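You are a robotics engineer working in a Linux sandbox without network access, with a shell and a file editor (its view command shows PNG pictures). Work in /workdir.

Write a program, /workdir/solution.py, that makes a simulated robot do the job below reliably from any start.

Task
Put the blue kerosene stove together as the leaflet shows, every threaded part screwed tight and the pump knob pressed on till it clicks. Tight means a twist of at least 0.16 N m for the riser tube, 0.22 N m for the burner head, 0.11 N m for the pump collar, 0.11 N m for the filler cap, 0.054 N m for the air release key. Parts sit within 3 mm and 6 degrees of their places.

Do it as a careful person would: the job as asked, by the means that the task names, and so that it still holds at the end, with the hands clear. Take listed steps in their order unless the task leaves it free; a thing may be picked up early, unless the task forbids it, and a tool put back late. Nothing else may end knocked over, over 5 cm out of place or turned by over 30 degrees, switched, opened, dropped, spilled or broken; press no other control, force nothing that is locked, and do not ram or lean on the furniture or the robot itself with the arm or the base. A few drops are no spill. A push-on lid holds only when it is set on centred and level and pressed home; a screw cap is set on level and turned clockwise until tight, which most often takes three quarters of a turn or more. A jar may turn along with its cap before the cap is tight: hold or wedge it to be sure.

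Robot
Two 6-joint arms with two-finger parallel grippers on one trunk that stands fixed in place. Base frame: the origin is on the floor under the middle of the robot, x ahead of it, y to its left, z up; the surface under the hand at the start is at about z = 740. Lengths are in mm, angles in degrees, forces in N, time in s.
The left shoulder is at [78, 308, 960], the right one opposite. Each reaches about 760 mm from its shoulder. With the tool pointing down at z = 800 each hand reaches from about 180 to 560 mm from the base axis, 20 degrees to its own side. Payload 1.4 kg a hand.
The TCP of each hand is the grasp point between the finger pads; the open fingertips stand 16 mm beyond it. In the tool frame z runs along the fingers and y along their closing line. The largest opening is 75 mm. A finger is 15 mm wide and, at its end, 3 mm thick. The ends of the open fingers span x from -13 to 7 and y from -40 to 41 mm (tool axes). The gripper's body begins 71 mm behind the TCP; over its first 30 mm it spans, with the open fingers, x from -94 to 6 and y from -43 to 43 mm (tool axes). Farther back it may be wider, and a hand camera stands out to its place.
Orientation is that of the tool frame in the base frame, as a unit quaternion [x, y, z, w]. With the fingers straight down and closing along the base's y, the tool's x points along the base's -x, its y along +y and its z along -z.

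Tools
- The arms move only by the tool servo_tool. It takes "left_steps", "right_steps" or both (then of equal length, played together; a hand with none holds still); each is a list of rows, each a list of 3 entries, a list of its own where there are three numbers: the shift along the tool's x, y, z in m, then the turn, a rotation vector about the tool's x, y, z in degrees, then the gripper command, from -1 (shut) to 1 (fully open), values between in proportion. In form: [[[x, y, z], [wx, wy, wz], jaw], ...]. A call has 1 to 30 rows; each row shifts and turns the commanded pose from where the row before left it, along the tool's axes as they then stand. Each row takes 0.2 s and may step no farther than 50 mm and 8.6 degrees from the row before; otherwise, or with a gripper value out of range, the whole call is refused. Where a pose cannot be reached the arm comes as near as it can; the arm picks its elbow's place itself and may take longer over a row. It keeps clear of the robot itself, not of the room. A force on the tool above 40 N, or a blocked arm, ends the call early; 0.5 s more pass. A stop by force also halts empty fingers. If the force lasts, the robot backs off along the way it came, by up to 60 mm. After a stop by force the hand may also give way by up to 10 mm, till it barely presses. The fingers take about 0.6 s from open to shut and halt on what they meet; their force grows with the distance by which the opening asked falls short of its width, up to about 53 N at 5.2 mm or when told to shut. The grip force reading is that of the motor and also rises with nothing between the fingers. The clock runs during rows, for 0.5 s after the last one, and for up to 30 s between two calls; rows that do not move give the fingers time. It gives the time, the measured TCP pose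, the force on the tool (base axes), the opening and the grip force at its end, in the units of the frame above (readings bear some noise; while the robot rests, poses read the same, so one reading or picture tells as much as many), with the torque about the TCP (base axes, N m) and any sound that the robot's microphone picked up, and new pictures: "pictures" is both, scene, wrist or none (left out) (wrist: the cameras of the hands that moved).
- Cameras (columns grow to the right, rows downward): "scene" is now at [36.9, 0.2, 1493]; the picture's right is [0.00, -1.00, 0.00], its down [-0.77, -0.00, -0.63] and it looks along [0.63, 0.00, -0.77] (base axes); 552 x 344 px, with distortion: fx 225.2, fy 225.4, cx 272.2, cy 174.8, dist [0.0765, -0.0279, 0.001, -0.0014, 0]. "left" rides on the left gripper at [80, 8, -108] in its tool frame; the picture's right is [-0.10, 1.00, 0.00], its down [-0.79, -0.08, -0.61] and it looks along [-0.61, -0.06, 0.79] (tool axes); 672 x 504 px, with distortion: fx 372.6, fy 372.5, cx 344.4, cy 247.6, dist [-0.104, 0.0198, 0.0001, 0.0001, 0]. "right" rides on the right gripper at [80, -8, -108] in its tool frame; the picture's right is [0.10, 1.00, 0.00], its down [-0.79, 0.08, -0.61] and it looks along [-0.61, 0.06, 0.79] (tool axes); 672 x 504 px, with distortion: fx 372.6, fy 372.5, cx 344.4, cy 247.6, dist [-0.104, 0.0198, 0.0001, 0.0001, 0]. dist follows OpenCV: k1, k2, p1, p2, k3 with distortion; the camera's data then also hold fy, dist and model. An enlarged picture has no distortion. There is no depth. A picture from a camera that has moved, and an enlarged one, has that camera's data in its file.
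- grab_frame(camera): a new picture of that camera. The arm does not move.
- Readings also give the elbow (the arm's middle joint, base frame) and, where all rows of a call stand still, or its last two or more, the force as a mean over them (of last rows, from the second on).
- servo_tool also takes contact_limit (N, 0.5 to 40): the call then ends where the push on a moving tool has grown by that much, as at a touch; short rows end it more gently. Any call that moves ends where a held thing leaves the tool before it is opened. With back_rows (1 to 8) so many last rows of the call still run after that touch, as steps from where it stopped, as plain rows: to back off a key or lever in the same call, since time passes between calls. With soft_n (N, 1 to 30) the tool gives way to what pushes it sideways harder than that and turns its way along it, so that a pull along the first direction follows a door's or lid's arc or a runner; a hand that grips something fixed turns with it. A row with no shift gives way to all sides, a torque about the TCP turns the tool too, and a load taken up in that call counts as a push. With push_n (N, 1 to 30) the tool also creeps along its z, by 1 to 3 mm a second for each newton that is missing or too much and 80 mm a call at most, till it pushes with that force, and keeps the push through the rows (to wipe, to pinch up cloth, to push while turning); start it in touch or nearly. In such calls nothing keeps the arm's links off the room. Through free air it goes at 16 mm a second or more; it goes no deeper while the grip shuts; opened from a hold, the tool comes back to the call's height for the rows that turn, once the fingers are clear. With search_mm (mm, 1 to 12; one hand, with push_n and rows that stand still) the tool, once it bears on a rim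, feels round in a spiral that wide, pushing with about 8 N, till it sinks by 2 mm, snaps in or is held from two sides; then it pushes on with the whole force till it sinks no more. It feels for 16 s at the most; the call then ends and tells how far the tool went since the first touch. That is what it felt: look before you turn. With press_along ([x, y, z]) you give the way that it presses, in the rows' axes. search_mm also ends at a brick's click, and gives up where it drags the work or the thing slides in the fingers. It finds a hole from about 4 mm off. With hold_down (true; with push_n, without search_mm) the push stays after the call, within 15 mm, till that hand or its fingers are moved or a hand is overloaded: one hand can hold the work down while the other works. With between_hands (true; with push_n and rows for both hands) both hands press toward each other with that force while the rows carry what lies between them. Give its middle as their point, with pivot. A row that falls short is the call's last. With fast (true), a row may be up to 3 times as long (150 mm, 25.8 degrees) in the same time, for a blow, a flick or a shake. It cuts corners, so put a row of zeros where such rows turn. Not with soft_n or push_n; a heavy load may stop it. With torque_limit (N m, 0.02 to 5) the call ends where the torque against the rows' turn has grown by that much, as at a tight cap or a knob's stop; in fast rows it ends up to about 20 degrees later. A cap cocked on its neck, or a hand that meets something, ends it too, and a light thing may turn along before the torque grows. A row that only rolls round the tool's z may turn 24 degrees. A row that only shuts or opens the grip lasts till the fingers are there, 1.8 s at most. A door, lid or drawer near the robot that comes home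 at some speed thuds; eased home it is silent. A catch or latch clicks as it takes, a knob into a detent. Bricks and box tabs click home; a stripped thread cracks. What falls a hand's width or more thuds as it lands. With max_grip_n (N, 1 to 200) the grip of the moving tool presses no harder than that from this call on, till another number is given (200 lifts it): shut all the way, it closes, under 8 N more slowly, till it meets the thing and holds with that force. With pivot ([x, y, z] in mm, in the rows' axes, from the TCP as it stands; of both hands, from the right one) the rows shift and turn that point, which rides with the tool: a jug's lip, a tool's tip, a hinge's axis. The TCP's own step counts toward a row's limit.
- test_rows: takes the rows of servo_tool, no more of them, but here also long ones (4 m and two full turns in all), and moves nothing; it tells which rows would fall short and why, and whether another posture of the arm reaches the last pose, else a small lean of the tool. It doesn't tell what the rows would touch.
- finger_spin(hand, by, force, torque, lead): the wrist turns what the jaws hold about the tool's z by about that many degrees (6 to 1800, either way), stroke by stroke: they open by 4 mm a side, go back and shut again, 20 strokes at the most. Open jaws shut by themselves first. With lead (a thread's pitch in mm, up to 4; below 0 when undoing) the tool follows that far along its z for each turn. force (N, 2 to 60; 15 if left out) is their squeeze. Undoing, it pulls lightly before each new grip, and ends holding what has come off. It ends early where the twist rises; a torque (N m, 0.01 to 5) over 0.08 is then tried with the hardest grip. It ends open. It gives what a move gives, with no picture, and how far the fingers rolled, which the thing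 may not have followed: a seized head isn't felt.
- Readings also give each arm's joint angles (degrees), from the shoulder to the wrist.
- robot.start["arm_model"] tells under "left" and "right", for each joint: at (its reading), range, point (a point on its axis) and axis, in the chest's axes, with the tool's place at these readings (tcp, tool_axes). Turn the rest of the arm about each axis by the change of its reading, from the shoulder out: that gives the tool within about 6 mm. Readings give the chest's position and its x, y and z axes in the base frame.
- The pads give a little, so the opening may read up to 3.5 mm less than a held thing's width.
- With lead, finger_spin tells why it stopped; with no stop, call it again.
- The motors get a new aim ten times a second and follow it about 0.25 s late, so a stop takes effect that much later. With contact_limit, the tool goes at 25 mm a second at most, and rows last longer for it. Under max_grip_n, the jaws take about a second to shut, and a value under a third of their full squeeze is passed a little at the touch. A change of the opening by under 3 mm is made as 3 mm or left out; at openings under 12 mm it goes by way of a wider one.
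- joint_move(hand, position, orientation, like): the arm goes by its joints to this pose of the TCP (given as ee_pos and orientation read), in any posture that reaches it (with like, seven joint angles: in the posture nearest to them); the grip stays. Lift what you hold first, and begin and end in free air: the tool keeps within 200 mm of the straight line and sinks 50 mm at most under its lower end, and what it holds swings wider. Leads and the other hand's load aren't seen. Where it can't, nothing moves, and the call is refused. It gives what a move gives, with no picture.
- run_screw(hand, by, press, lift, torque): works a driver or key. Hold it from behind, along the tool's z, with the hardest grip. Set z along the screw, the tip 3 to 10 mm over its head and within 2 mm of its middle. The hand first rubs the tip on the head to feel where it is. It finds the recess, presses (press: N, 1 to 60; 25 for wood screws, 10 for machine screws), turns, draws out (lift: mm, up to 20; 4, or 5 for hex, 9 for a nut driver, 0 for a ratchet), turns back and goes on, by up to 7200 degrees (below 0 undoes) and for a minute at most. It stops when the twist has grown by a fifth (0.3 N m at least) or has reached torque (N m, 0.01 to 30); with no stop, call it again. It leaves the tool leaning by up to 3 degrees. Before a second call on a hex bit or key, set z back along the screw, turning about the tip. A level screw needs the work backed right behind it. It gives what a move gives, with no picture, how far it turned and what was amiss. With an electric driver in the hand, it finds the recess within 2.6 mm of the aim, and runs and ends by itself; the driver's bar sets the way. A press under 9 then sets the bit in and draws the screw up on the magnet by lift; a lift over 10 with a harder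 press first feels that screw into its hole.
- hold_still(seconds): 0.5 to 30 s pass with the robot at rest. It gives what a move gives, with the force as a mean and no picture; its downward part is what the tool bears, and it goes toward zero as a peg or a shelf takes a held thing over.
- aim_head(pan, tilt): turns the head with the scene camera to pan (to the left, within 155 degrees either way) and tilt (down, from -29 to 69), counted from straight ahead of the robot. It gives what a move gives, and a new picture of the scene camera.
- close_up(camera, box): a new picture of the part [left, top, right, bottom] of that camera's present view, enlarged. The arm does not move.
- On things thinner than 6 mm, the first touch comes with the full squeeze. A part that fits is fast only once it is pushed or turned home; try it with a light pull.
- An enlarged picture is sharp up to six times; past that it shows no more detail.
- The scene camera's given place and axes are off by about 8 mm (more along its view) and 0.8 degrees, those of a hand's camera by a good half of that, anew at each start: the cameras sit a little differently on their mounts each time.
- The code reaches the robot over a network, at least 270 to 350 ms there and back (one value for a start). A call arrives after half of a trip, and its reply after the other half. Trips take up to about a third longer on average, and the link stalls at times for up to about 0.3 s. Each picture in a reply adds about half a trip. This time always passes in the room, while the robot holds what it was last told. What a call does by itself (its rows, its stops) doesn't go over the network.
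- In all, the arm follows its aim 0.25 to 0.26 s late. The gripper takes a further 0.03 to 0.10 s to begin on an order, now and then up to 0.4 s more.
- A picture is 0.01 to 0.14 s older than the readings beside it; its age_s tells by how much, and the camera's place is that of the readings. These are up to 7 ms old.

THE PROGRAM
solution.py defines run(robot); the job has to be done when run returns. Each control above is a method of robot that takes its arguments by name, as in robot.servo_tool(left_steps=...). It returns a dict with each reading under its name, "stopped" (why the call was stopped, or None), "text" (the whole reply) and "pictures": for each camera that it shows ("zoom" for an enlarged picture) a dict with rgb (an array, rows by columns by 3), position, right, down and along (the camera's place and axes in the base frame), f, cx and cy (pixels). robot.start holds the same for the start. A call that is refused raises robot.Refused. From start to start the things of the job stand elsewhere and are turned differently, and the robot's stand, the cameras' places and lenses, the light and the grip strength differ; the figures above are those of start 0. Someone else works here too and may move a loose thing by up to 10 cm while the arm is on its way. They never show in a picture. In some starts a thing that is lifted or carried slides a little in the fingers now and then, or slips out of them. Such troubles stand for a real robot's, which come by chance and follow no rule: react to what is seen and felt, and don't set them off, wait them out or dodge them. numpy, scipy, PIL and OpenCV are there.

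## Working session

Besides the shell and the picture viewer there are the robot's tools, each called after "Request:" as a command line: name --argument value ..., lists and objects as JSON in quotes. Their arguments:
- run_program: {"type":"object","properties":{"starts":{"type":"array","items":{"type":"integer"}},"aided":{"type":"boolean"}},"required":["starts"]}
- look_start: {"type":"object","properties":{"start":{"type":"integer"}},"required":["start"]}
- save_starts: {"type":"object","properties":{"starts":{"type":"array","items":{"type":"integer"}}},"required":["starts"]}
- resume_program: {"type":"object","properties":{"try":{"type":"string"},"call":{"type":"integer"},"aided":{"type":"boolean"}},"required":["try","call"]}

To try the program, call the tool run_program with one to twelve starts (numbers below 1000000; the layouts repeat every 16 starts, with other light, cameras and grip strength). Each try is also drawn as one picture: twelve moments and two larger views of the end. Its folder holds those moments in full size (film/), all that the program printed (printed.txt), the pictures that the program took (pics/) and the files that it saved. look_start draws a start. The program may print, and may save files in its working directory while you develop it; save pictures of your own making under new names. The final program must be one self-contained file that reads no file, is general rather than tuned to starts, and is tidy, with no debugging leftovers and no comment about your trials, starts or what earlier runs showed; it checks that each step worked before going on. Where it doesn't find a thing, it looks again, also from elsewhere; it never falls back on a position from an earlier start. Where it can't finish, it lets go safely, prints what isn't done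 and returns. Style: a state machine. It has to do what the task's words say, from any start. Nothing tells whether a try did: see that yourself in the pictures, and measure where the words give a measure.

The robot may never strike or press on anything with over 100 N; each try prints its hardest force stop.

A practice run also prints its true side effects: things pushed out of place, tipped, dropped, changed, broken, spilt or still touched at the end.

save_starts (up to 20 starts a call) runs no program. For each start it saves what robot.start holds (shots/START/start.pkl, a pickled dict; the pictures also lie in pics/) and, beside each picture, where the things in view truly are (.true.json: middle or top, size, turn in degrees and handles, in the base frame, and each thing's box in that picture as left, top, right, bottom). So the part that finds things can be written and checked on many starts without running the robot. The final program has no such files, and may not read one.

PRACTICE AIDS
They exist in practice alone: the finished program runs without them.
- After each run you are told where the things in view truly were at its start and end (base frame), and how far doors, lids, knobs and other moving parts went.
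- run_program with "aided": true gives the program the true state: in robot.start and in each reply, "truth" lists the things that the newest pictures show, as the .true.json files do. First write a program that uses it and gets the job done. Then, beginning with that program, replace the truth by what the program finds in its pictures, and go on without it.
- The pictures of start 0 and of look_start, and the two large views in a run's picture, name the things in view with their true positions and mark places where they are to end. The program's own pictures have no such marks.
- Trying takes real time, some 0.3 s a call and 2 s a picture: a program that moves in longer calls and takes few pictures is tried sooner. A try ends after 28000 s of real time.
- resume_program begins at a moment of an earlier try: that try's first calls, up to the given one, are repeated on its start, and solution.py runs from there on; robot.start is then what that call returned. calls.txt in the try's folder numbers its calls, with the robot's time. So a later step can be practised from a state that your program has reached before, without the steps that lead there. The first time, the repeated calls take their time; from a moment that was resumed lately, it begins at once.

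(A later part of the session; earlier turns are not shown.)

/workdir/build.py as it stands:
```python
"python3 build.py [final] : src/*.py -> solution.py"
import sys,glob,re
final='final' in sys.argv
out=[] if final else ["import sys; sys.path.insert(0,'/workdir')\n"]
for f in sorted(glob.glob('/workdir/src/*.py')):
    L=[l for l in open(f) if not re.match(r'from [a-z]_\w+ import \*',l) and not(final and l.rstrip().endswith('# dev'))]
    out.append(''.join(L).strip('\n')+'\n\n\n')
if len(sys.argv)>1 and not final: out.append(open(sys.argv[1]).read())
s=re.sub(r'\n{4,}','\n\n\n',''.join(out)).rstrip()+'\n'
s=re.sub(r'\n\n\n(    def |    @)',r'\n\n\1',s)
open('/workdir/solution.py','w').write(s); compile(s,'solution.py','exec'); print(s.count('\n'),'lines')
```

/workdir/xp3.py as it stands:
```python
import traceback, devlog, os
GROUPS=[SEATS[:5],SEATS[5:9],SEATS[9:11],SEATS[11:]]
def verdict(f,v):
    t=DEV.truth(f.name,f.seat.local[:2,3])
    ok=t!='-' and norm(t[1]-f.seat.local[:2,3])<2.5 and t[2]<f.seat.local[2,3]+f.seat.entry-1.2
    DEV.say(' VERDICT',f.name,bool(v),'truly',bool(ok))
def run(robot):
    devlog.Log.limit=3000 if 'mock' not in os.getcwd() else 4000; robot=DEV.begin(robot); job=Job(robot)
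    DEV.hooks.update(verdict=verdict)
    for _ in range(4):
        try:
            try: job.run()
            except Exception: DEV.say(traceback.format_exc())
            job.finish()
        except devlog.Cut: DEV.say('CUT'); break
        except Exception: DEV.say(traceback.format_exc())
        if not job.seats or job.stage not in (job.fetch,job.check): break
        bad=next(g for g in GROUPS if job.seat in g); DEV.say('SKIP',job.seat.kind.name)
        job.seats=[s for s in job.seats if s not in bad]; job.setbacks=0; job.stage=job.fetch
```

```bash
cd /workdir && cat src/l_job.py
```

```text
from k_fitting import *


# ---------------------------------------------------------------------------
# The job, as a state machine: each state does one step and returns the next state
# ---------------------------------------------------------------------------

SEATS = [Seat(RISER, pose(29.6 * UP), 9, 10, 2.5, turns=1440, squeeze=22),
         Seat(CUP, pose(75.2 * UP), 11.7, 10, 3.2),
         Seat(HEAD, pose(78 * UP), 9, 10, 3.2, turns=1455, squeeze=15),
         Seat(INNER_CAP, pose(111.5 * UP), 12.3, 6, 4.5),
         Seat(OUTER_CAP, pose(111.5 * UP), 6.8, 6, 4.5, peg=True, clear=18),
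         *(Seat(LEG, SOCKETS[index] @ pose(-33.8 * UP), 33.8, 10, 4.5, peg=True, drop=22, push=1.2) for index in (2, 0, 1)),
         Seat(RING, pose(153.4 * UP), 10.5, 0, 0),
         Seat(FILLER_CAP, pose(NECK - 12 * UP), 12, 5, 5, turns=1080, squeeze=23),
         Seat(KEY, pose(NECK + 4.8 * UP), 7.2, 7, 2.5, turns=1080, squeeze=14),
         Seat(PLUNGER, pose(BARREL - 62 * UP), 63.5, 8, 4.5, peg=True, drop=25, landing=2, push=1.2),
         Seat(COLLAR, pose(BARREL - 11 * UP), 11, 6, 3, turns=1080, squeeze=23, clear=49),
         Seat(KNOB, pose(BARREL + 29 * UP), 9, 10, 2.5)]
LOOKOUTS = [vec(x, y, TABLE) for y in (-460, -260, -60, 60, 260, 460) for x in (330, 580)]
CHECK_SIDES = ((-70, 0, 5), (70, 0, 5), (20, 20, 5), (-20, -20, 5))
MOST_STATES, MOST_SETBACKS, MOST_MOVES, MOST_HAULS = 400, 8, 12, 4


class Job:
    """Stage is the state to come back to after a setback or a side task."""

    def __init__(self, robot):
        self.robot, self.bench = robot, Bench(robot)
        self.left, self.right = self.hands = [Hand(robot, side, self.bench) for side in SIDES]
        self.seats = list(SEATS)
        self.stage = self.survey
        self.haul = self.grasp = self.fitting = None
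        self.setbacks = self.hauls = 0
        self.drawbacks, self.moves = {}, Counter()
        self.tried, self.laid_out, self.fitted = [], [], []

    def run(self):
        state = self.stage
        for _ in range(MOST_STATES):
            DEV.say('STATE', state.__name__)  # dev
            try:
                state = state()
            except (Trouble, self.robot.Refused, np.linalg.LinAlgError) as trouble:
                print(f'Setback: {trouble}')
                DEV.say('SETBACK', repr(trouble)[:200])  # dev
                self.setbacks += 1
                state = self.recover if self.setbacks <= MOST_SETBACKS else None
            if state is None:
                return

    # Helpers

    @property
    def seat(self):
        return self.seats[0]

    def begin(self, stage):
        self.stage, self.setbacks = stage, 0
        return stage

    def parts_for(self, seat):
        return [part for part in self.bench.parts if part.kind.upright is seat.kind and part.known and part not in self.fitted]

    def fitter_of(self, part):
        return self.left if part.kind.upright in (RING, LEG) else self.right

    def use(self, hand):
        """Get the other hand out of this one's way."""
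        for other in self.hands:
            if other is not hand:
                other.park()
        return hand

    def look_round(self, hand, views):
        """Look at the tank from several places; returns how often it showed."""
        point, count = self.bench.tank.middle, 0
        for view in views:
            if self.use(hand).visit(point, *view):
                view = hand.look()
                count += bool(self.bench.sight_tank([view]))
                if self.hauls:
                    self.bench.refresh(view)
        return count

    def scan(self, points):
        """Look at these places on the table with the hands' cameras, for as long as parts are missing."""
        for point in points:
            hand = nearest_first(self.hands, point)[0]
            if self.bench.missing and self.use(hand).visit(point, 330):
                self.bench.discover([hand.look()], self.bench.missing)

    def pick(self, grasp):
        """Take a part, after a setback a little higher or lower; False if it has moved and the plan is void."""
        self.grasp, self.fitting = grasp, None
        self.use(grasp.hand)
        if not sight_before_grasp(grasp):
            return False
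        take(grasp, pose((0, 3, 0, -3)[self.setbacks % 4] * (not grasp.thing.kind.angle) * UP))
        return True

    def relay(self, part, taker, keep_off=NO_POSTS):
        """Take a step toward having a loose part upright and within the taker's easy reach; False if there is none."""
        self.moves[part] += 1
        if self.moves[part] > MOST_MOVES:
            return False
        plan = turning_plan(self.hands, part, keep_off) or relay_plan(self.hands, part, taker, keep_off)
        if plan and self.pick(plan[0]):
            put_down(*plan)
        return bool(plan)

    def look_closely(self, hand, part):
        """A view of a loose part from close by, or None if the hand cannot get there."""
        roll = (0, 50, -50)[self.setbacks % 3]
        if any(self.use(hand).visit(part.middle, max(distance, 3 * part.kind.reach), roll) for distance in (190, 260, 330)):
            view = hand.look()
            self.bench.tell_apart(view, part)
            if part not in self.bench.refresh(view, part):
                part.lose()
                raise Trouble(f'the {part.kind.name} is not where it seemed to be')
            return view

    def draw_in(self, part):
        """Rake in a part that is too far off to be gripped; False if it is not, or if that cannot be done."""
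        hand = nearest_first(self.hands, part.place)[0]
        if norm((part.place - hand.base)[:2]) < 470 or grasps(hand, part):
            return False
        view = self.look_closely(hand, part)
        if view:
            self.bench.sight(part, [view])
        stroke = rake_plan(hand, part)
        if stroke:
            rake(hand, stroke)
            part.lose()
        return bool(stroke)

    def bring_near(self, part):
        """Take a step toward having a loose part handy; False if there is none."""
        taker = self.fitter_of(part)
        if part.carrier or self.moves[part] > MOST_MOVES or is_handy(taker, part):
            return False
        return self.relay(part, taker) or self.draw_in(part)

    def pick_one(self, parts, slacks):
        """Take one of the parts in a grasp fit for the next seat; returns the next state, or None if there is no such grasp."""
        for part in parts:
            grasp = grasp_for_seat(self.hands, part, self.seat, slacks)
            if grasp:
                return self.insert if self.pick(grasp) else self.fetch

    def make_handy(self, parts):
        """Stand one of the parts up or bring it near; returns the next state, or None if neither can be done."""
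        part = next((part for part in parts if not part.carrier), parts[0])
        plan = raising_plan(self.hands, part, self.seat)
        if plan and self.pick(plan[0]):
            stand_up(*plan)
            return self.insert
        if plan or self.bring_near(part):
            return self.resume

    def rate_places(self):
        hardest = next(seat for seat in SEATS if seat.kind is LEG)
        self.drawbacks = {place: drawback(place, self.left, hardest) + 100 * self.tried.count(place) for place in WORK_PLACES}
        DEV.say('drawbacks', list(self.drawbacks.values()))  # dev

    def can_work_at(self, seat):
        """Whether the tank stands so that a hand can reach this seat with its part."""
        if seat.kind in LONG_KINDS:
            return any(grasp_for_seat(self.hands, part, seat, [0]) for part in self.parts_for(seat))
        part = Thing(seat.kind, np.eye(4))
        ways = (Grasp(self.fitter_of(part), part, *seat.kind.holds[0], pitch) for pitch in seat.pitches)
        return any(seatings(grasp.hand, part, seat, grasp.grip, grasp.width) for grasp in ways)

    def in_place(self, frame):
        """Whether a part sits well; the ring, which nothing centres, is held to a closer measure while tries are left."""
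        miss, kind = frame[:3, 3] - self.seat.local[:3, 3], self.seat.kind
        play = 2.4 if kind is RING and self.setbacks < 5 else 3
        return norm(miss[:2]) < play and miss[2] < (4.5 if kind is LEG else 3) and lean_of(frame) < 6

    # States that get things ready

    def survey(self):
        """Find the things on the table with the head's camera."""
        for hand in self.hands:
            hand.jump(hand.parking)
        for aim in HEAD_AIMS:
            if not self.bench.rack or self.bench.missing:
                self.bench.survey(aim, self.bench.load_of(None))
        if not self.bench.rack:
            raise Trouble('the tank or the rack is not in sight')
        return self.begin(self.calibrate)

    def calibrate(self):
        """Learn where each hand's fingers and camera truly are."""
        before = self.bench.tank.frame
        for hand in self.hands:
            for across in (300, 380, 220):
                self.use(hand).travel(pose((330, hand.sign * across, 985), tool_axes(0)), 50)
                if hand.find_fingers(hand.look()):
                    break
            if not self.look_round(hand, ((330, 0), (300, -hand.sign * 50))):
                raise Trouble(f'the tank does not show to the {hand.side} hand')
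        self.bench.realign(before)
        if self.use(self.left).visit(apply(self.bench.rack.frame, 40 * UP), 330):
            sight_rack(self.bench, self.left.look())
        self.rate_places()
        return self.begin(self.clear_way)

    def clear_way(self):
        """Plan the tank's way to where both hands can work on it, and take away what stands there."""
        plan = haul_plan(self.bench, *self.hands, self.drawbacks)
        if not plan:
            self.look_round(self.left, ((300, 40), (300, -40)))
            raise Trouble('there is no way to bring the tank within reach')
        self.haul, in_way = plan
        DEV.say('haul', self.haul.place, self.haul.bow, [part.kind.name for part in in_way])  # dev
        for part in sorted(in_way, key=lambda part: norm(part.place - self.right.base)):
            if any(self.relay(part, taker, self.haul.swept) for taker in (self.fitter_of(part), self.left)):
                return self.resume
        return self.move_tank

    def move_tank(self):
        grip_tank(self.bench, self.haul)
        self.hauls += 1
        drag_tank(self.bench, self.haul)
        release_tank(*self.hands)
        for hand in self.hands[::-1]:
            self.look_round(hand, ((270, -80), (250, 0, 0, 10), (270, 80)))
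        DEV.say('tank', self.bench.tank.place, yaw_of(self.bench.tank.frame), DEV.truth('tank'), [self.can_work_at(seat) for seat in self.seats])  # dev
        if all(map(self.can_work_at, self.seats)) or self.hauls >= MOST_HAULS:
            return self.begin(self.lay_out)
        if norm((self.bench.tank.place - self.haul.at(1)[:3, 3])[:2]) < 10:
            self.tried.append(self.haul.place)
        self.rate_places()
        return self.clear_way

    def lay_out(self):
        """While the stove is low, bring near the parts that no hand could take straight to their seats."""
        for seat in self.seats:
            for part in self.parts_for(seat):
                if part.carrier is None and part.kind is not RING and part not in self.laid_out:
                    if not grasp_for_seat(self.hands, part, seat) and self.bring_near(part):
                        return self.resume
                    self.laid_out.append(part)
        return self.begin(self.fetch)

    # States that fit one part

    def fetch(self):
        """Pick up the next part, or first get it to where and how it can be picked up; at need with a stretched arm."""
        if not self.seats:
            return None
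        DEV.say('=====', self.seat.kind.name)  # dev
        parts = self.parts_for(self.seat)
        if not parts:
            return self.search
        state = self.pick_one(parts, (4, 1)) or self.make_handy(parts) or self.pick_one(parts, (-2,))
        if not state:
            raise Trouble(f'the {self.seat.kind.name} is out of reach')
        return state

    def insert(self):
        self.fitting = Fitting(self.grasp, self.seat)
        self.fitting.insert()
        self.stage = self.check
        return self.screw if self.seat.threaded else self.release

    def screw(self):
        self.fitting.screw()
        return self.release

    def release(self):
        self.stage = self.check
        self.fitting.release()
        return self.check

    def check(self):
        """See that the part sits in its place, a large one from three sides.

        The plunger's bright rod does not show well; it was felt into the barrel.
        """
        hand, part = self.fitting.hand, self.fitting.part
        if part.kind is PLUNGER:
            return self.tick_off
        views = stove_views(hand, part)
        seen = None if part.kind.large else seen_on_stove(self.bench, part, views)
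        if seen is None or not self.in_place(seen):
            visits = (side for side in CHECK_SIDES if any(hand.visit(part.middle, way, *side) for way in (240, 280, 330)))
            views += [view for _ in islice(visits, 2) for view in stove_views(hand, part)]
            found = seen_on_stove(self.bench, part, views)
            seen = seen if found is None else found
        if seen is None:
            part.lose()
            self.stage = self.fetch
            raise Trouble(f'the {part.kind.name} is not on the stove')
        if self.in_place(seen) and self.fitting.secure:
            return self.tick_off
        part.local = seen
        return self.take_again

    def tick_off(self):
        self.fitted.append(self.fitting.part)
        self.seats.pop(0)
        return self.begin(self.fetch)

    def take_again(self):
        """Grip a part that is on the stove but not home, to screw it on or to set it in anew."""
        hand, part, seat = self.fitting.hand, self.fitting.part, self.seat
        self.setbacks += 1
        self.grasp = grasp_for_seat([hand], part, seat, (4, 1, -2))
        if not self.grasp or self.setbacks > MOST_SETBACKS:
            raise Trouble(f'the {part.kind.name} does not sit well')
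        miss = part.local[:3, 3] - seat.local[:3, 3]
        engaged = seat.threaded and miss[2] < seat.entry - 2.5 and norm(miss[:2]) < 3.5
        hand.travel(self.grasp.before(self.grasp.back), self.grasp.jaw)
        view = hand.look()
        if part.kind is RING:
            yaw = yaw_of(aligned(view, part, self.bench.bodies([part]))) - yaw_of(part.frame)
            part.local = part.local @ flat_pose((0, 0, 0), wrap(yaw, RING.period))
        error = hand.locate_tank([view]) @ inverse(self.bench.tank.frame)
        frame = error @ part.frame
        self.stage = self.check
        take(self.grasp, error, lift=not engaged)
        if not engaged:
            self.stage = self.fetch
            return self.insert
        self.fitting = Fitting(self.grasp, seat, frame, self.fitting.turned)
        return self.screw

    # States that deal with setbacks

    def recover(self):
        """Get the hands into a known state: a large part is tried again as it is held, a small one is taken anew."""
        for hand in self.hands:
            if hand.held and self.fitting:
                firm = has_hold(hand, self.grasp.width)
                if firm and self.seat.kind.large:
                    return self.insert
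                if not firm and self.fitting.over_seat:
                    return self.release
            self.empty(hand)
        return self.resume

    def empty(self, hand):
        """Put down what the hand still holds. A part that slips out just above its hole in the rack drops back in."""
        part, grasp, rack = hand.held, self.grasp, self.bench.rack
        if part and hand.width > 2:
            set_aside(grasp)
        elif part and grasp.carrier is rack and norm((part.frame - rack.frame @ grasp.origin)[:2, 3]) < 12:
            part.local, part.carrier, part.fallen = grasp.origin, rack, True
        elif part:
            part.lose()
        if hand.jaw == 0:
            hand.let_go(hand.width + 22)
            withdraw(hand)
        hand.send(hand.rows([hand.order]), max_grip_n=200)

    def resume(self):
        """Take up the stage again, once it is known where and how each part lies that has fallen."""
        fallen = [part for part in self.bench.load_of(None) if part.fallen]
        if not fallen:
            return self.stage
        return self.examine if all(part.known for part in fallen) else self.search

    def search(self):
        """Look for missing parts: where they were last, then with the head's camera, then all over with the hands'.

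        After several setbacks all loose parts are told apart anew, as one may have been taken for another.
        """
        bench, missing = self.bench, self.bench.missing
        self.scan([part.place for part in missing if part.fallen])
        for aim in HEAD_AIMS[:3]:
            if bench.missing:
                for hand in self.hands:
                    hand.park()
                bench.survey(aim, bench.load_of(None) if self.setbacks > 3 else bench.missing)
        self.scan(LOOKOUTS)
        if bench.missing == missing:
            self.setbacks += 2
            for part in missing:
                part.fallen = True
            raise Trouble('nowhere in sight: ' + ', '.join(part.kind.name for part in missing))
        return self.resume

    def examine(self):
        """Look closely at a part that has fallen, to see how it rests."""
        part = next(part for part in self.bench.loose if part.fallen)
        hand = nearest_first(self.hands, part.place)[0]
        if self.look_closely(hand, part):
            self.bench.recognise(hand.look(part.middle, np.clip(70 / part.kind.reach, 1, 2.5)), part)
        part.fallen = False
        return self.resume

    def finish(self):
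        """Leave the hands empty and clear of the work, and tell what is not done."""
        for hand in self.hands:
            try:
                self.empty(hand)
                hand.park()
            except (Trouble, self.robot.Refused) as trouble:
                print(f'The {hand.side} hand could not be parked: {trouble}')
        if self.seats:
            print('Not done: ' + ', '.join(seat.kind.name for seat in self.seats))
        else:
            print('The stove is put together.')


def run(robot):
    robot = DEV.begin(robot)  # dev
    job = Job(robot)
    DEV.hook('job', job)  # dev
    job.run()
    job.finish()
```

```bash
cd /workdir && rm -rf src_034 && cp -r src src_034 && python3 build.py xp3.py && (OMP_NUM_THREADS=1 timeout 500 python3 mock.py 3 2>&1 | tail -8)
```

```text
2956 lines
The stove is put together.
3 sim 1131 pics 110 cpu 108 MB 875
```

Request:
run_program --starts '[542,550,551,552,553,554,555,556,557,559,560,561]' --aided true

```text
start 542: the program ran to its end; ended at 1772 s after 869 calls; force stops 0; side effects: none; picture: runs/034_start542/film.png
truly, at the start (base frame, mm): stove tank middle [609.0, 47.0, 801.0], turned -91.0 degrees; priming cup middle [589.0, -238.0, 746.0], turned -96.0 degrees; inner burner cap middle [480.0, -44.0, 749.0], turned -109.0 degrees; outer burner cap middle [467.0, -149.0, 754.0], turned -81.0 degrees; stove leg middle [372.0, 363.0, 827.0], turned -176.0 degrees; stove leg middle [375.0, 313.0, 827.0], turned -176.0 degrees; stove leg middle [379.0, 263.0, 827.0], turned -176.0 degrees; pot ring middle [559.0, 374.0, 750.0], turned -75.0 degrees; pump plunger middle [367.0, 212.0, 800.0], turned -86.0 degrees; riser tube middle [409.0, -163.0, 769.0], turned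 -62.0 degrees; burner head middle [371.0, -296.0, 763.0], turned -112.0 degrees; pump collar middle [468.0, -333.0, 747.0], turned -58.0 degrees; pump knob middle [555.0, -346.0, 751.0], turned -90.0 degrees; filler cap middle [414.0, 431.0, 752.0], turned -96.0 degrees; air release key middle [392.0, -401.0, 751.0], turned -87.0 degrees; stove leg rack middle [374.0, 288.0, 759.0], turned -86.0 degrees
truly, at the end (base frame, mm): stove tank middle [325.0, -18.0, 801.0], turned -86.0 degrees; outer burner cap middle [321.0, 49.0, 866.0], turned -60.0 degrees; stove leg middle [317.0, 114.0, 827.0], turned 94.0 degrees; stove leg middle [378.0, 22.0, 827.0], turned -26.0 degrees; stove leg middle [267.0, 14.0, 827.0], turned -146.0 degrees; pot ring middle [322.0, 50.0, 902.0], turned -85.0 degrees; pump plunger middle [360.0, -113.0, 850.0], turned -132.0 degrees; burner head middle [321.0, 50.0, 841.0], turned -82.0 degrees; pump collar middle [360.0, -113.0, 859.0], turned -27.0 degrees; pump knob middle [360.0, -113.0, 902.0], turned 17.0 degrees; filler cap middle [301.0, -117.0, 858.0], turned -134.0 degrees; air release key middle [301.0, -117.0, 875.0], turned 32.0 degrees; stove leg rack middle [372.0, 290.0, 759.0], turned -86.0 degrees
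Setback: the riser tube has slipped in the fingers
Setback: the inner burner cap is not where it was
Setback: the outer burner cap has slipped in the fingers
Setback: the fingers have missed the pot ring
The stove is put together.

start 550: the program ran to its end; ended at 1328 s after 932 calls; force stops 1, the hardest at 40 N; side effects: pstove leg2 is still touched; picture: runs/034_start550/film.png
truly, at the start (base frame, mm): stove tank middle [568.0, 89.0, 801.0], turned -97.0 degrees; priming cup middle [328.0, -86.0, 746.0], turned -88.0 degrees; inner burner cap middle [416.0, -77.0, 749.0], turned -69.0 degrees; outer burner cap middle [587.0, -154.0, 754.0], turned -102.0 degrees; stove leg middle [335.0, 360.0, 827.0], turned -163.0 degrees; stove leg middle [349.0, 312.0, 827.0], turned -163.0 degrees; stove leg middle [364.0, 265.0, 827.0], turned -163.0 degrees; pot ring middle [656.0, 441.0, 750.0], turned -106.0 degrees; pump plunger middle [364.0, 212.0, 800.0], turned -73.0 degrees; riser tube middle [418.0, -128.0, 769.0], turned -113.0 degrees; burner head middle [370.0, -289.0, 763.0], turned -104.0 degrees; pump collar middle [430.0, -180.0, 747.0], turned -92.0 degrees; pump knob middle [677.0, -227.0, 751.0], turned -110.0 degrees; filler cap middle [425.0, 466.0, 752.0], turned -103.0 degrees; air release key middle [376.0, -355.0, 751.0], turned -110.0 degrees; stove leg rack middle [354.0, 288.0, 759.0], turned -73.0 degrees
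truly, at the end (base frame, mm): stove tank middle [337.0, -26.0, 801.0], turned -88.0 degrees; priming cup middle [335.0, 42.0, 822.0], turned -16.0 degrees; outer burner cap middle [335.0, 43.0, 866.0], turned -81.0 degrees; stove leg middle [335.0, 360.0, 827.0], turned -163.0 degrees; stove leg middle [349.0, 312.0, 827.0], turned -163.0 degrees; stove leg middle [-272.0, 239.0, 1385.0], turned -15.0 degrees; pot ring middle [656.0, 441.0, 750.0], turned -106.0 degrees; pump plunger middle [364.0, 212.0, 800.0], turned -73.0 degrees; riser tube middle [335.0, 42.0, 799.0], turned -103.0 degrees; burner head middle [335.0, 42.0, 841.0], turned -75.0 degrees; pump collar middle [481.0, -386.0, 747.0], turned -72.0 degrees; pump knob middle [442.0, -224.0, 751.0], turned -87.0 degrees; filler cap middle [463.0, -67.0, 752.0], turned -163.0 degrees; air release key middle [376.0, -355.0, 751.0], turned -110.0 degrees; small oil cup middle [436.0, -773.0, 756.0], turned -90.0 degrees
Setback: the outer burner cap does not go in
Setback: the leg does not go in
Setback: the leg does not go in
Setback: row 1 steps farther than a row can; nothing moved
Setback: row 1 steps farther than a row can; nothing moved
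Setback: row 1 steps farther than a row can; nothing moved
Setback: row 1 steps farther than a row can; nothing moved
Setback: row 1 steps farther than a row can; nothing moved
Setback: row 1 steps farther than a row can; nothing moved
Setback: row 1 steps farther than a row can; nothing moved
The left hand could not be parked: row 1 steps farther than a row can; nothing moved
Not done: leg, leg, leg, pot ring, filler cap, air release key, pump plunger, pump collar, pump knob
Setback: row 1 steps farther than a row can; nothing moved
Setback: row 1 steps farther than a row can; nothing moved
Setback: row 1 steps farther than a row can; nothing moved
Setback: row 1 steps farther than a row can; nothing moved
Setback: row 1 steps farther than a row can; nothing moved
Setback: row 1 steps farther than a row can; nothing moved
Setback: row 1 steps farther than a row can; nothing moved
Setback: row 1 steps farther than a row can; nothing moved
Setback: row 1 steps farther than a row can; nothing moved
Setback: row 1 steps farther than a row can; nothing moved
The left hand could not be parked: row 1 steps farther than a row can; nothing moved
Not done: pump plunger, pump collar, pump knob
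The left hand could not be parked: row 1 steps farther than a row can; nothing moved
The stove is put together.

start 551: the program ran to its end; ended at 1553 s after 735 calls; force stops 0; side effects: none; picture: runs/034_start551/film.png
truly, at the start (base frame, mm): stove tank middle [653.0, 39.0, 801.0], turned -89.0 degrees; priming cup middle [504.0, -244.0, 746.0], turned -95.0 degrees; inner burner cap middle [569.0, -225.0, 749.0], turned -124.0 degrees; outer burner cap middle [622.0, -281.0, 754.0], turned -103.0 degrees; stove leg middle [431.0, 347.0, 827.0], turned 169.0 degrees; stove leg middle [422.0, 298.0, 827.0], turned 169.0 degrees; stove leg middle [412.0, 249.0, 827.0], turned 169.0 degrees; pot ring middle [598.0, 310.0, 750.0], turned -84.0 degrees; pump plunger middle [388.0, 203.0, 800.0], turned -101.0 degrees; riser tube middle [468.0, -138.0, 769.0], turned -57.0 degrees; burner head middle [381.0, -203.0, 763.0], turned -55.0 degrees; pump collar middle [553.0, -322.0, 747.0], turned -79.0 degrees; pump knob middle [657.0, -357.0, 751.0], turned -89.0 degrees; filler cap middle [357.0, 450.0, 752.0], turned -71.0 degrees; air release key middle [470.0, -425.0, 751.0], turned -104.0 degrees; stove leg rack middle [415.0, 274.0, 759.0], turned -101.0 degrees
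truly, at the end (base frame, mm): stove tank middle [339.0, -18.0, 801.0], turned -89.0 degrees; outer burner cap middle [337.0, 51.0, 866.0], turned -59.0 degrees; stove leg middle [336.0, 115.0, 827.0], turned 91.0 degrees; stove leg middle [393.0, 19.0, 827.0], turned -29.0 degrees; stove leg middle [282.0, 17.0, 827.0], turned -149.0 degrees; pot ring middle [335.0, 51.0, 902.0], turned 91.0 degrees; pump plunger middle [370.0, -114.0, 850.0], turned -151.0 degrees; burner head middle [337.0, 50.0, 841.0], turned -42.0 degrees; pump collar middle [369.0, -114.0, 859.0], turned -107.0 degrees; pump knob middle [370.0, -114.0, 902.0], turned -74.0 degrees; filler cap middle [309.0, -115.0, 858.0], turned 168.0 degrees; air release key middle [309.0, -115.0, 875.0], turned 31.0 degrees; stove leg rack middle [414.0, 275.0, 759.0], turned -101.0 degrees
Setback: the fingers have missed the pot ring
The stove is put together.

start 552: the program ran to its end; ended at 321 s after 262 calls; force stops 0; side effects: none; picture: runs/034_start552/film.png
truly, at the start (base frame, mm): stove tank middle [553.0, 38.0, 801.0], turned -85.0 degrees; priming cup middle [481.0, -222.0, 746.0], turned -82.0 degrees; inner burner cap middle [647.0, -211.0, 749.0], turned -77.0 degrees; outer burner cap middle [553.0, -233.0, 754.0], turned -101.0 degrees; stove leg middle [447.0, 422.0, 827.0], turned 165.0 degrees; stove leg middle [435.0, 374.0, 827.0], turned 165.0 degrees; stove leg middle [422.0, 325.0, 827.0], turned 165.0 degrees; pot ring middle [620.0, 336.0, 750.0], turned -72.0 degrees; pump plunger middle [395.0, 281.0, 800.0], turned -105.0 degrees; riser tube middle [407.0, -160.0, 769.0], turned -84.0 degrees; burner head middle [409.0, -226.0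, 763.0], turned -79.0 degrees; pump collar middle [514.0, -306.0, 747.0], turned -63.0 degrees; pump knob middle [658.0, -344.0, 751.0], turned -116.0 degrees; filler cap middle [550.0, 473.0, 752.0], turned -99.0 degrees; air release key middle [591.0, -301.0, 751.0], turned -67.0 degrees; stove leg rack middle [426.0, 350.0, 759.0], turned -105.0 degrees
truly, at the end (base frame, mm): stove tank middle [553.0, 38.0, 801.0], turned -85.0 degrees; priming cup middle [481.0, -222.0, 746.0], turned -82.0 degrees; inner burner cap middle [647.0, -211.0, 749.0], turned -77.0 degrees; outer burner cap middle [553.0, -233.0, 754.0], turned -101.0 degrees; stove leg middle [447.0, 422.0, 827.0], turned 165.0 degrees; stove leg middle [435.0, 374.0, 827.0], turned 165.0 degrees; stove leg middle [422.0, 325.0, 827.0], turned 165.0 degrees; pot ring middle [620.0, 336.0, 750.0], turned -72.0 degrees; pump plunger middle [395.0, 281.0, 800.0], turned -105.0 degrees; riser tube middle [407.0, -160.0, 769.0], turned -84.0 degrees; burner head middle [409.0, -226.0, 763.0], turned -79.0 degrees; pump collar middle [514.0, -306.0, 747.0], turned -63.0 degrees; pump knob middle [658.0, -344.0, 751.0], turned -116.0 degrees; filler cap middle [550.0, 473.0, 752.0], turned -99.0 degrees; air release key middle [591.0, -301.0, 751.0], turned -67.0 degrees; stove leg rack middle [426.0, 350.0, 759.0], turned -105.0 degrees
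Setback: the tank or the rack is not in sight
Setback: the tank or the rack is not in sight
Setback: the tank or the rack is not in sight
Setback: the tank or the rack is not in sight
Setback: the tank or the rack is not in sight
Setback: the tank or the rack is not in sight
Setback: the tank or the rack is not in sight
Setback: the tank or the rack is not in sight
Setback: the tank or the rack is not in sight
Not done: riser tube, priming cup, burner head, inner burner cap, outer burner cap, leg, leg, leg, pot ring, filler cap, air release key, pump plunger, pump collar, pump knob

start 553: the program ran to its end; ended at 1414 s after 648 calls; force stops 0; side effects: none; picture: runs/034_start553/film.png
truly, at the start (base frame, mm): stove tank middle [514.0, 34.0, 801.0], turned -91.0 degrees; priming cup middle [358.0, -139.0, 746.0], turned -127.0 degrees; inner burner cap middle [528.0, -219.0, 749.0], turned -106.0 degrees; outer burner cap middle [579.0, -263.0, 754.0], turned -92.0 degrees; stove leg middle [446.0, 420.0, 827.0], turned -176.0 degrees; stove leg middle [450.0, 370.0, 827.0], turned -176.0 degrees; stove leg middle [453.0, 320.0, 827.0], turned -176.0 degrees; pot ring middle [607.0, 296.0, 750.0], turned -90.0 degrees; pump plunger middle [442.0, 269.0, 800.0], turned -86.0 degrees; riser tube middle [450.0, -163.0, 769.0], turned -98.0 degrees; burner head middle [391.0, -292.0, 763.0], turned -76.0 degrees; pump collar middle [530.0, -356.0, 747.0], turned -90.0 degrees; pump knob middle [688.0, -223.0, 751.0], turned -80.0 degrees; filler cap middle [618.0, 496.0, 752.0], turned -97.0 degrees; air release key middle [468.0, -268.0, 751.0], turned -86.0 degrees; stove leg rack middle [449.0, 345.0, 759.0], turned -86.0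 degrees
truly, at the end (base frame, mm): stove tank middle [327.0, -20.0, 801.0], turned -88.0 degrees; outer burner cap middle [325.0, 48.0, 866.0], turned -150.0 degrees; stove leg middle [323.0, 112.0, 827.0], turned 92.0 degrees; stove leg middle [380.0, 18.0, 827.0], turned -28.0 degrees; stove leg middle [270.0, 15.0, 827.0], turned -149.0 degrees; pot ring middle [325.0, 49.0, 902.0], turned -89.0 degrees; pump plunger middle [359.0, -115.0, 850.0], turned -133.0 degrees; riser tube middle [325.0, 49.0, 799.0], turned -104.0 degrees; burner head middle [325.0, 49.0, 841.0], turned -43.0 degrees; pump collar middle [358.0, -116.0, 859.0], turned -89.0 degrees; pump knob middle [359.0, -115.0, 902.0], turned -36.0 degrees; filler cap middle [298.0, -117.0, 858.0], turned 174.0 degrees; air release key middle [298.0, -117.0, 875.0], turned -148.0 degrees; stove leg rack middle [448.0, 345.0, 759.0], turned -86.0 degrees
The stove is put together.

start 554: the program ran to its end; ended at 1351 s after 611 calls; force stops 0; side effects: none; picture: runs/034_start554/film.png
truly, at the start (base frame, mm): stove tank middle [645.0, 35.0, 801.0], turned -87.0 degrees; priming cup middle [427.0, -234.0, 746.0], turned -108.0 degrees; inner burner cap middle [530.0, -185.0, 749.0], turned -73.0 degrees; outer burner cap middle [629.0, -230.0, 754.0], turned -99.0 degrees; stove leg middle [390.0, 421.0, 827.0], turned -167.0 degrees; stove leg middle [401.0, 372.0, 827.0], turned -167.0 degrees; stove leg middle [412.0, 324.0, 827.0], turned -167.0 degrees; pot ring middle [618.0, 333.0, 750.0], turned -111.0 degrees; pump plunger middle [409.0, 272.0, 800.0], turned -77.0 degrees; riser tube middle [471.0, -167.0, 769.0], turned -127.0 degrees; burner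 head middle [489.0, -317.0, 763.0], turned -97.0 degrees; pump collar middle [561.0, -267.0, 747.0], turned -66.0 degrees; pump knob middle [559.0, -349.0, 751.0], turned -54.0 degrees; filler cap middle [385.0, 504.0, 752.0], turned -72.0 degrees; air release key middle [431.0, -345.0, 751.0], turned -105.0 degrees; stove leg rack middle [404.0, 347.0, 759.0], turned -77.0 degrees
truly, at the end (base frame, mm): stove tank middle [334.0, -13.0, 801.0], turned -87.0 degrees; outer burner cap middle [331.0, 56.0, 866.0], turned -66.0 degrees; stove leg middle [327.0, 120.0, 827.0], turned 93.0 degrees; stove leg middle [388.0, 26.0, 827.0], turned -27.0 degrees; stove leg middle [277.0, 21.0, 827.0], turned -147.0 degrees; pot ring middle [330.0, 55.0, 902.0], turned -88.0 degrees; pump plunger middle [369.0, -108.0, 850.0], turned -128.0 degrees; riser tube middle [331.0, 55.0, 799.0], turned -102.0 degrees; burner head middle [331.0, 55.0, 841.0], turned -66.0 degrees; pump collar middle [368.0, -108.0, 859.0], turned 5.0 degrees; pump knob middle [369.0, -108.0, 902.0], turned 50.0 degrees; filler cap middle [308.0, -111.0, 858.0], turned -147.0 degrees; air release key middle [308.0, -111.0, 875.0], turned -146.0 degrees; stove leg rack middle [404.0, 347.0, 759.0], turned -77.0 degrees
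The stove is put together.

start 555: the program ran to its end; ended at 1585 s after 732 calls; force stops 0; side effects: none; picture: runs/034_start555/film.png
truly, at the start (base frame, mm): stove tank middle [641.0, 53.0, 801.0], turned -93.0 degrees; priming cup middle [410.0, -177.0, 746.0], turned -89.0 degrees; inner burner cap middle [531.0, -213.0, 749.0], turned -93.0 degrees; outer burner cap middle [602.0, -236.0, 754.0], turned -64.0 degrees; stove leg middle [376.0, 401.0, 827.0], turned -152.0 degrees; stove leg middle [399.0, 357.0, 827.0], turned -152.0 degrees; stove leg middle [422.0, 313.0, 827.0], turned -152.0 degrees; pot ring middle [655.0, 406.0, 750.0], turned -80.0 degrees; pump plunger middle [432.0, 262.0, 800.0], turned -62.0 degrees; riser tube middle [484.0, -144.0, 769.0], turned -63.0 degrees; burner head middle [400.0, -337.0, 763.0], turned -117.0 degrees; pump collar middle [464.0, -256.0, 747.0], turned -110.0 degrees; pump knob middle [575.0, -337.0, 751.0], turned -129.0 degrees; filler cap middle [471.0, 540.0, 752.0], turned -76.0 degrees; air release key middle [595.0, -394.0, 751.0], turned -108.0 degrees; stove leg rack middle [408.0, 334.0, 759.0], turned -62.0 degrees
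truly, at the end (base frame, mm): stove tank middle [326.0, -24.0, 801.0], turned -88.0 degrees; outer burner cap middle [324.0, 44.0, 866.0], turned 0.0 degrees; stove leg middle [322.0, 108.0, 827.0], turned 92.0 degrees; stove leg middle [381.0, 14.0, 827.0], turned -28.0 degrees; stove leg middle [269.0, 11.0, 827.0], turned -148.0 degrees; pot ring middle [325.0, 45.0, 902.0], turned -179.0 degrees; pump plunger middle [359.0, -119.0, 850.0], turned -110.0 degrees; burner head middle [324.0, 45.0, 841.0], turned -73.0 degrees; pump collar middle [358.0, -119.0, 859.0], turned -92.0 degrees; pump knob middle [359.0, -119.0, 902.0], turned 158.0 degrees; filler cap middle [298.0, -121.0, 858.0], turned -151.0 degrees; air release key middle [298.0, -121.0, 875.0], turned 33.0 degrees; stove leg rack middle [408.0, 334.0, 759.0], turned -62.0 degrees
Setback: the fingers sit askew on the air release key
The stove is put together.

start 556: the program ran to its end; ended at 1593 s after 774 calls; force stops 0; side effects: none; picture: runs/034_start556/film.png
truly, at the start (base frame, mm): stove tank middle [609.0, 54.0, 801.0], turned -93.0 degrees; priming cup middle [447.0, -178.0, 746.0], turned -95.0 degrees; inner burner cap middle [534.0, -149.0, 749.0], turned -57.0 degrees; outer burner cap middle [563.0, -246.0, 754.0], turned -53.0 degrees; stove leg middle [400.0, 423.0, 827.0], turned -160.0 degrees; stove leg middle [417.0, 376.0, 827.0], turned -160.0 degrees; stove leg middle [435.0, 329.0, 827.0], turned -160.0 degrees; pot ring middle [650.0, 347.0, 750.0], turned -72.0 degrees; pump plunger middle [438.0, 277.0, 800.0], turned -70.0 degrees; riser tube middle [604.0, -174.0, 769.0], turned -66.0 degrees; burner head middle [368.0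, -241.0, 763.0], turned -70.0 degrees; pump collar middle [478.0, -298.0, 747.0], turned -75.0 degrees; pump knob middle [661.0, -190.0, 751.0], turned -116.0 degrees; filler cap middle [495.0, 520.0, 752.0], turned -58.0 degrees; air release key middle [571.0, -325.0, 751.0], turned -76.0 degrees; stove leg rack middle [424.0, 351.0, 759.0], turned -70.0 degrees
truly, at the end (base frame, mm): stove tank middle [321.0, -29.0, 801.0], turned -89.0 degrees; priming cup middle [320.0, 40.0, 822.0], turned -50.0 degrees; outer burner cap middle [320.0, 39.0, 866.0], turned 98.0 degrees; stove leg middle [319.0, 104.0, 827.0], turned 91.0 degrees; stove leg middle [376.0, 8.0, 827.0], turned -29.0 degrees; stove leg middle [265.0, 7.0, 827.0], turned -150.0 degrees; pot ring middle [318.0, 39.0, 902.0], turned -180.0 degrees; pump plunger middle [352.0, -124.0, 850.0], turned -116.0 degrees; riser tube middle [320.0, 40.0, 799.0], turned -44.0 degrees; burner head middle [320.0, 40.0, 841.0], turned -9.0 degrees; pump collar middle [351.0, -125.0, 859.0], turned -58.0 degrees; pump knob middle [352.0, -124.0, 902.0], turned -99.0 degrees; filler cap middle [291.0, -126.0, 858.0], turned -147.0 degrees; air release key middle [291.0, -126.0, 875.0], turned -149.0 degrees; stove leg rack middle [423.0, 351.0, 759.0], turned -70.0 degrees
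Setback: the fingers have lost the air release key
The stove is put together.

start 557: the program ran to its end; ended at 1377 s after 659 calls; force stops 0; side effects: none; picture: runs/034_start557/film.png
truly, at the start (base frame, mm): stove tank middle [576.0, 35.0, 801.0], turned -95.0 degrees; priming cup middle [391.0, -206.0, 746.0], turned -54.0 degrees; inner burner cap middle [541.0, -165.0, 749.0], turned -73.0 degrees; outer burner cap middle [568.0, -236.0, 754.0], turned -99.0 degrees; stove leg middle [394.0, 404.0, 827.0], turned 168.0 degrees; stove leg middle [384.0, 355.0, 827.0], turned 168.0 degrees; stove leg middle [374.0, 306.0, 827.0], turned 168.0 degrees; pot ring middle [554.0, 332.0, 750.0], turned -95.0 degrees; pump plunger middle [349.0, 260.0, 800.0], turned -102.0 degrees; riser tube middle [398.0, -139.0, 769.0], turned -89.0 degrees; burner head middle [487.0, -322.0, 763.0], turned -81.0 degrees; pump collar middle [459.0, -244.0, 747.0], turned -85.0 degrees; pump knob middle [733.0, -267.0, 751.0], turned -125.0 degrees; filler cap middle [479.0, 540.0, 752.0], turned -91.0 degrees; air release key middle [590.0, -389.0, 751.0], turned -103.0 degrees; stove leg rack middle [377.0, 331.0, 759.0], turned -102.0 degrees
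truly, at the end (base frame, mm): stove tank middle [319.0, -21.0, 801.0], turned -87.0 degrees; outer burner cap middle [316.0, 46.0, 866.0], turned -21.0 degrees; stove leg middle [313.0, 111.0, 827.0], turned 94.0 degrees; stove leg middle [372.0, 19.0, 827.0], turned -27.0 degrees; stove leg middle [262.0, 12.0, 827.0], turned -147.0 degrees; pot ring middle [316.0, 49.0, 902.0], turned -177.0 degrees; pump plunger middle [353.0, -116.0, 850.0], turned -145.0 degrees; riser tube middle [316.0, 47.0, 799.0], turned -42.0 degrees; burner head middle [316.0, 47.0, 841.0], turned -47.0 degrees; pump collar middle [353.0, -116.0, 859.0], turned -69.0 degrees; pump knob middle [353.0, -116.0, 902.0], turned -111.0 degrees; filler cap middle [293.0, -119.0, 858.0], turned 150.0 degrees; air release key middle [293.0, -119.0, 875.0], turned -147.0 degrees; stove leg rack middle [374.0, 331.0, 759.0], turned -102.0 degrees
Setback: the fingers have missed the air release key
The stove is put together.

start 559: the program ran to its end; ended at 1708 s after 792 calls; force stops 0; side effects: none; picture: runs/034_start559/film.png
truly, at the start (base frame, mm): stove tank middle [607.0, -55.0, 801.0], turned -85.0 degrees; priming cup middle [442.0, -309.0, 746.0], turned -74.0 degrees; inner burner cap middle [504.0, -273.0, 749.0], turned -91.0 degrees; outer burner cap middle [619.0, -292.0, 754.0], turned -125.0 degrees; stove leg middle [472.0, 333.0, 827.0], turned -179.0 degrees; stove leg middle [473.0, 283.0, 827.0], turned -180.0 degrees; stove leg middle [473.0, 233.0, 827.0], turned -180.0 degrees; pot ring middle [618.0, 222.0, 750.0], turned -106.0 degrees; pump plunger middle [458.0, 183.0, 800.0], turned -89.0 degrees; riser tube middle [398.0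, -132.0, 769.0], turned -94.0 degrees; burner head middle [434.0, -423.0, 763.0], turned -108.0 degrees; pump collar middle [534.0, -338.0, 747.0], turned -99.0 degrees; pump knob middle [794.0, -307.0, 751.0], turned -115.0 degrees; filler cap middle [373.0, 301.0, 752.0], turned -92.0 degrees; air release key middle [538.0, -413.0, 751.0], turned -111.0 degrees; stove leg rack middle [470.0, 258.0, 759.0], turned -89.0 degrees
truly, at the end (base frame, mm): stove tank middle [341.0, -25.0, 801.0], turned -87.0 degrees; outer burner cap middle [338.0, 44.0, 866.0], turned -64.0 degrees; stove leg middle [335.0, 107.0, 827.0], turned 93.0 degrees; stove leg middle [395.0, 14.0, 827.0], turned -27.0 degrees; stove leg middle [284.0, 8.0, 827.0], turned -147.0 degrees; pot ring middle [338.0, 43.0, 902.0], turned -88.0 degrees; pump plunger middle [376.0, -120.0, 850.0], turned -132.0 degrees; riser tube middle [338.0, 43.0, 799.0], turned -42.0 degrees; burner head middle [338.0, 43.0, 841.0], turned -60.0 degrees; pump collar middle [375.0, -120.0, 859.0], turned -84.0 degrees; pump knob middle [376.0, -120.0, 902.0], turned -36.0 degrees; filler cap middle [315.0, -123.0, 858.0], turned -167.0 degrees; air release key middle [315.0, -123.0, 875.0], turned -147.0 degrees; stove leg rack middle [470.0, 259.0, 759.0], turned -89.0 degrees
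Setback: the burner head does not go in
The stove is put together.

start 560: the program ran to its end; ended at 1447 s after 664 calls; force stops 0; side effects: none; picture: runs/034_start560/film.png
truly, at the start (base frame, mm): stove tank middle [518.0, 37.0, 801.0], turned -97.0 degrees; priming cup middle [452.0, -246.0, 746.0], turned -87.0 degrees; inner burner cap middle [618.0, -169.0, 749.0], turned -102.0 degrees; outer burner cap middle [583.0, -254.0, 754.0], turned -79.0 degrees; stove leg middle [402.0, 407.0, 827.0], turned -170.0 degrees; stove leg middle [411.0, 358.0, 827.0], turned -170.0 degrees; stove leg middle [419.0, 309.0, 827.0], turned -170.0 degrees; pot ring middle [617.0, 382.0, 750.0], turned -77.0 degrees; pump plunger middle [413.0, 257.0, 800.0], turned -80.0 degrees; riser tube middle [443.0, -183.0, 769.0], turned -75.0 degrees; burner head middle [435.0, -328.0, 763.0], turned -77.0 degrees; pump collar middle [522.0, -309.0, 747.0], turned -69.0 degrees; pump knob middle [679.0, -345.0, 751.0], turned -121.0 degrees; filler cap middle [401.0, 504.0, 752.0], turned -72.0 degrees; air release key middle [548.0, -362.0, 751.0], turned -83.0 degrees; stove leg rack middle [412.0, 333.0, 759.0], turned -80.0 degrees
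truly, at the end (base frame, mm): stove tank middle [311.0, -23.0, 801.0], turned -89.0 degrees; outer burner cap middle [311.0, 46.0, 866.0], turned -30.0 degrees; stove leg middle [309.0, 109.0, 827.0], turned 91.0 degrees; stove leg middle [366.0, 14.0, 827.0], turned -28.0 degrees; stove leg middle [255.0, 13.0, 827.0], turned -149.0 degrees; pot ring middle [309.0, 45.0, 902.0], turned -180.0 degrees; pump plunger middle [343.0, -119.0, 850.0], turned -131.0 degrees; burner head middle [310.0, 46.0, 841.0], turned -45.0 degrees; pump collar middle [342.0, -119.0, 859.0], turned 20.0 degrees; pump knob middle [343.0, -119.0, 902.0], turned -75.0 degrees; filler cap middle [282.0, -120.0, 858.0], turned 166.0 degrees; air release key middle [282.0, -120.0, 875.0], turned 30.0 degrees; stove leg rack middle [412.0, 333.0, 759.0], turned -80.0 degrees
Setback: the fingers have missed the air release key
The stove is put together.

start 561: the program ran to its end; ended at 1643 s after 795 calls; force stops 0; side effects: none; picture: runs/034_start561/film.png
truly, at the start (base frame, mm): stove tank middle [636.0, 47.0, 801.0], turned -81.0 degrees; priming cup middle [365.0, -123.0, 746.0], turned -126.0 degrees; inner burner cap middle [431.0, -87.0, 749.0], turned -101.0 degrees; outer burner cap middle [624.0, -228.0, 754.0], turned -97.0 degrees; stove leg middle [427.0, 372.0, 827.0], turned 180.0 degrees; stove leg middle [427.0, 322.0, 827.0], turned 180.0 degrees; stove leg middle [427.0, 272.0, 827.0], turned 180.0 degrees; pot ring middle [637.0, 366.0, 750.0], turned -90.0 degrees; pump plunger middle [412.0, 222.0, 800.0], turned -90.0 degrees; riser tube middle [434.0, -144.0, 769.0], turned -106.0 degrees; burner head middle [380.0,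 -266.0, 763.0], turned -121.0 degrees; pump collar middle [489.0, -199.0, 747.0], turned -122.0 degrees; filler cap middle [480.0, 526.0, 752.0], turned -79.0 degrees; stove leg rack middle [424.0, 297.0, 759.0], turned -90.0 degrees
truly, at the end (base frame, mm): stove tank middle [339.0, -28.0, 801.0], turned -85.0 degrees; outer burner cap middle [333.0, 40.0, 866.0], turned -54.0 degrees; stove leg middle [328.0, 105.0, 827.0], turned 95.0 degrees; stove leg middle [390.0, 13.0, 827.0], turned -26.0 degrees; stove leg middle [280.0, 4.0, 827.0], turned -146.0 degrees; pot ring middle [333.0, 40.0, 902.0], turned -175.0 degrees; pump plunger middle [375.0, -121.0, 850.0], turned -123.0 degrees; riser tube middle [333.0, 41.0, 799.0], turned -100.0 degrees; burner head middle [333.0, 41.0, 841.0], turned -87.0 degrees; pump collar middle [375.0, -122.0, 859.0], turned -119.0 degrees; pump knob middle [375.0, -121.0, 902.0], turned 162.0 degrees; filler cap middle [315.0, -126.0, 858.0], turned 163.0 degrees; air release key middle [248.0, -74.0, 752.0], turned 142.0 degrees; stove leg rack middle [423.0, 298.0, 759.0], turned -90.0 degrees
Setback: the fingers have lost the air release key
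Setback: the air release key is not on the stove
Setback: the air release key is out of reach
Setback: the air release key is out of reach
Setback: the air release key is out of reach
Setback: the air release key is out of reach
Setback: the air release key is out of reach
Setback: the air release key is out of reach
Setback: the air release key is out of reach
Not done: air release key, pump plunger, pump collar, pump knob
Setback: the pump knob does not go in
The stove is put together.
```

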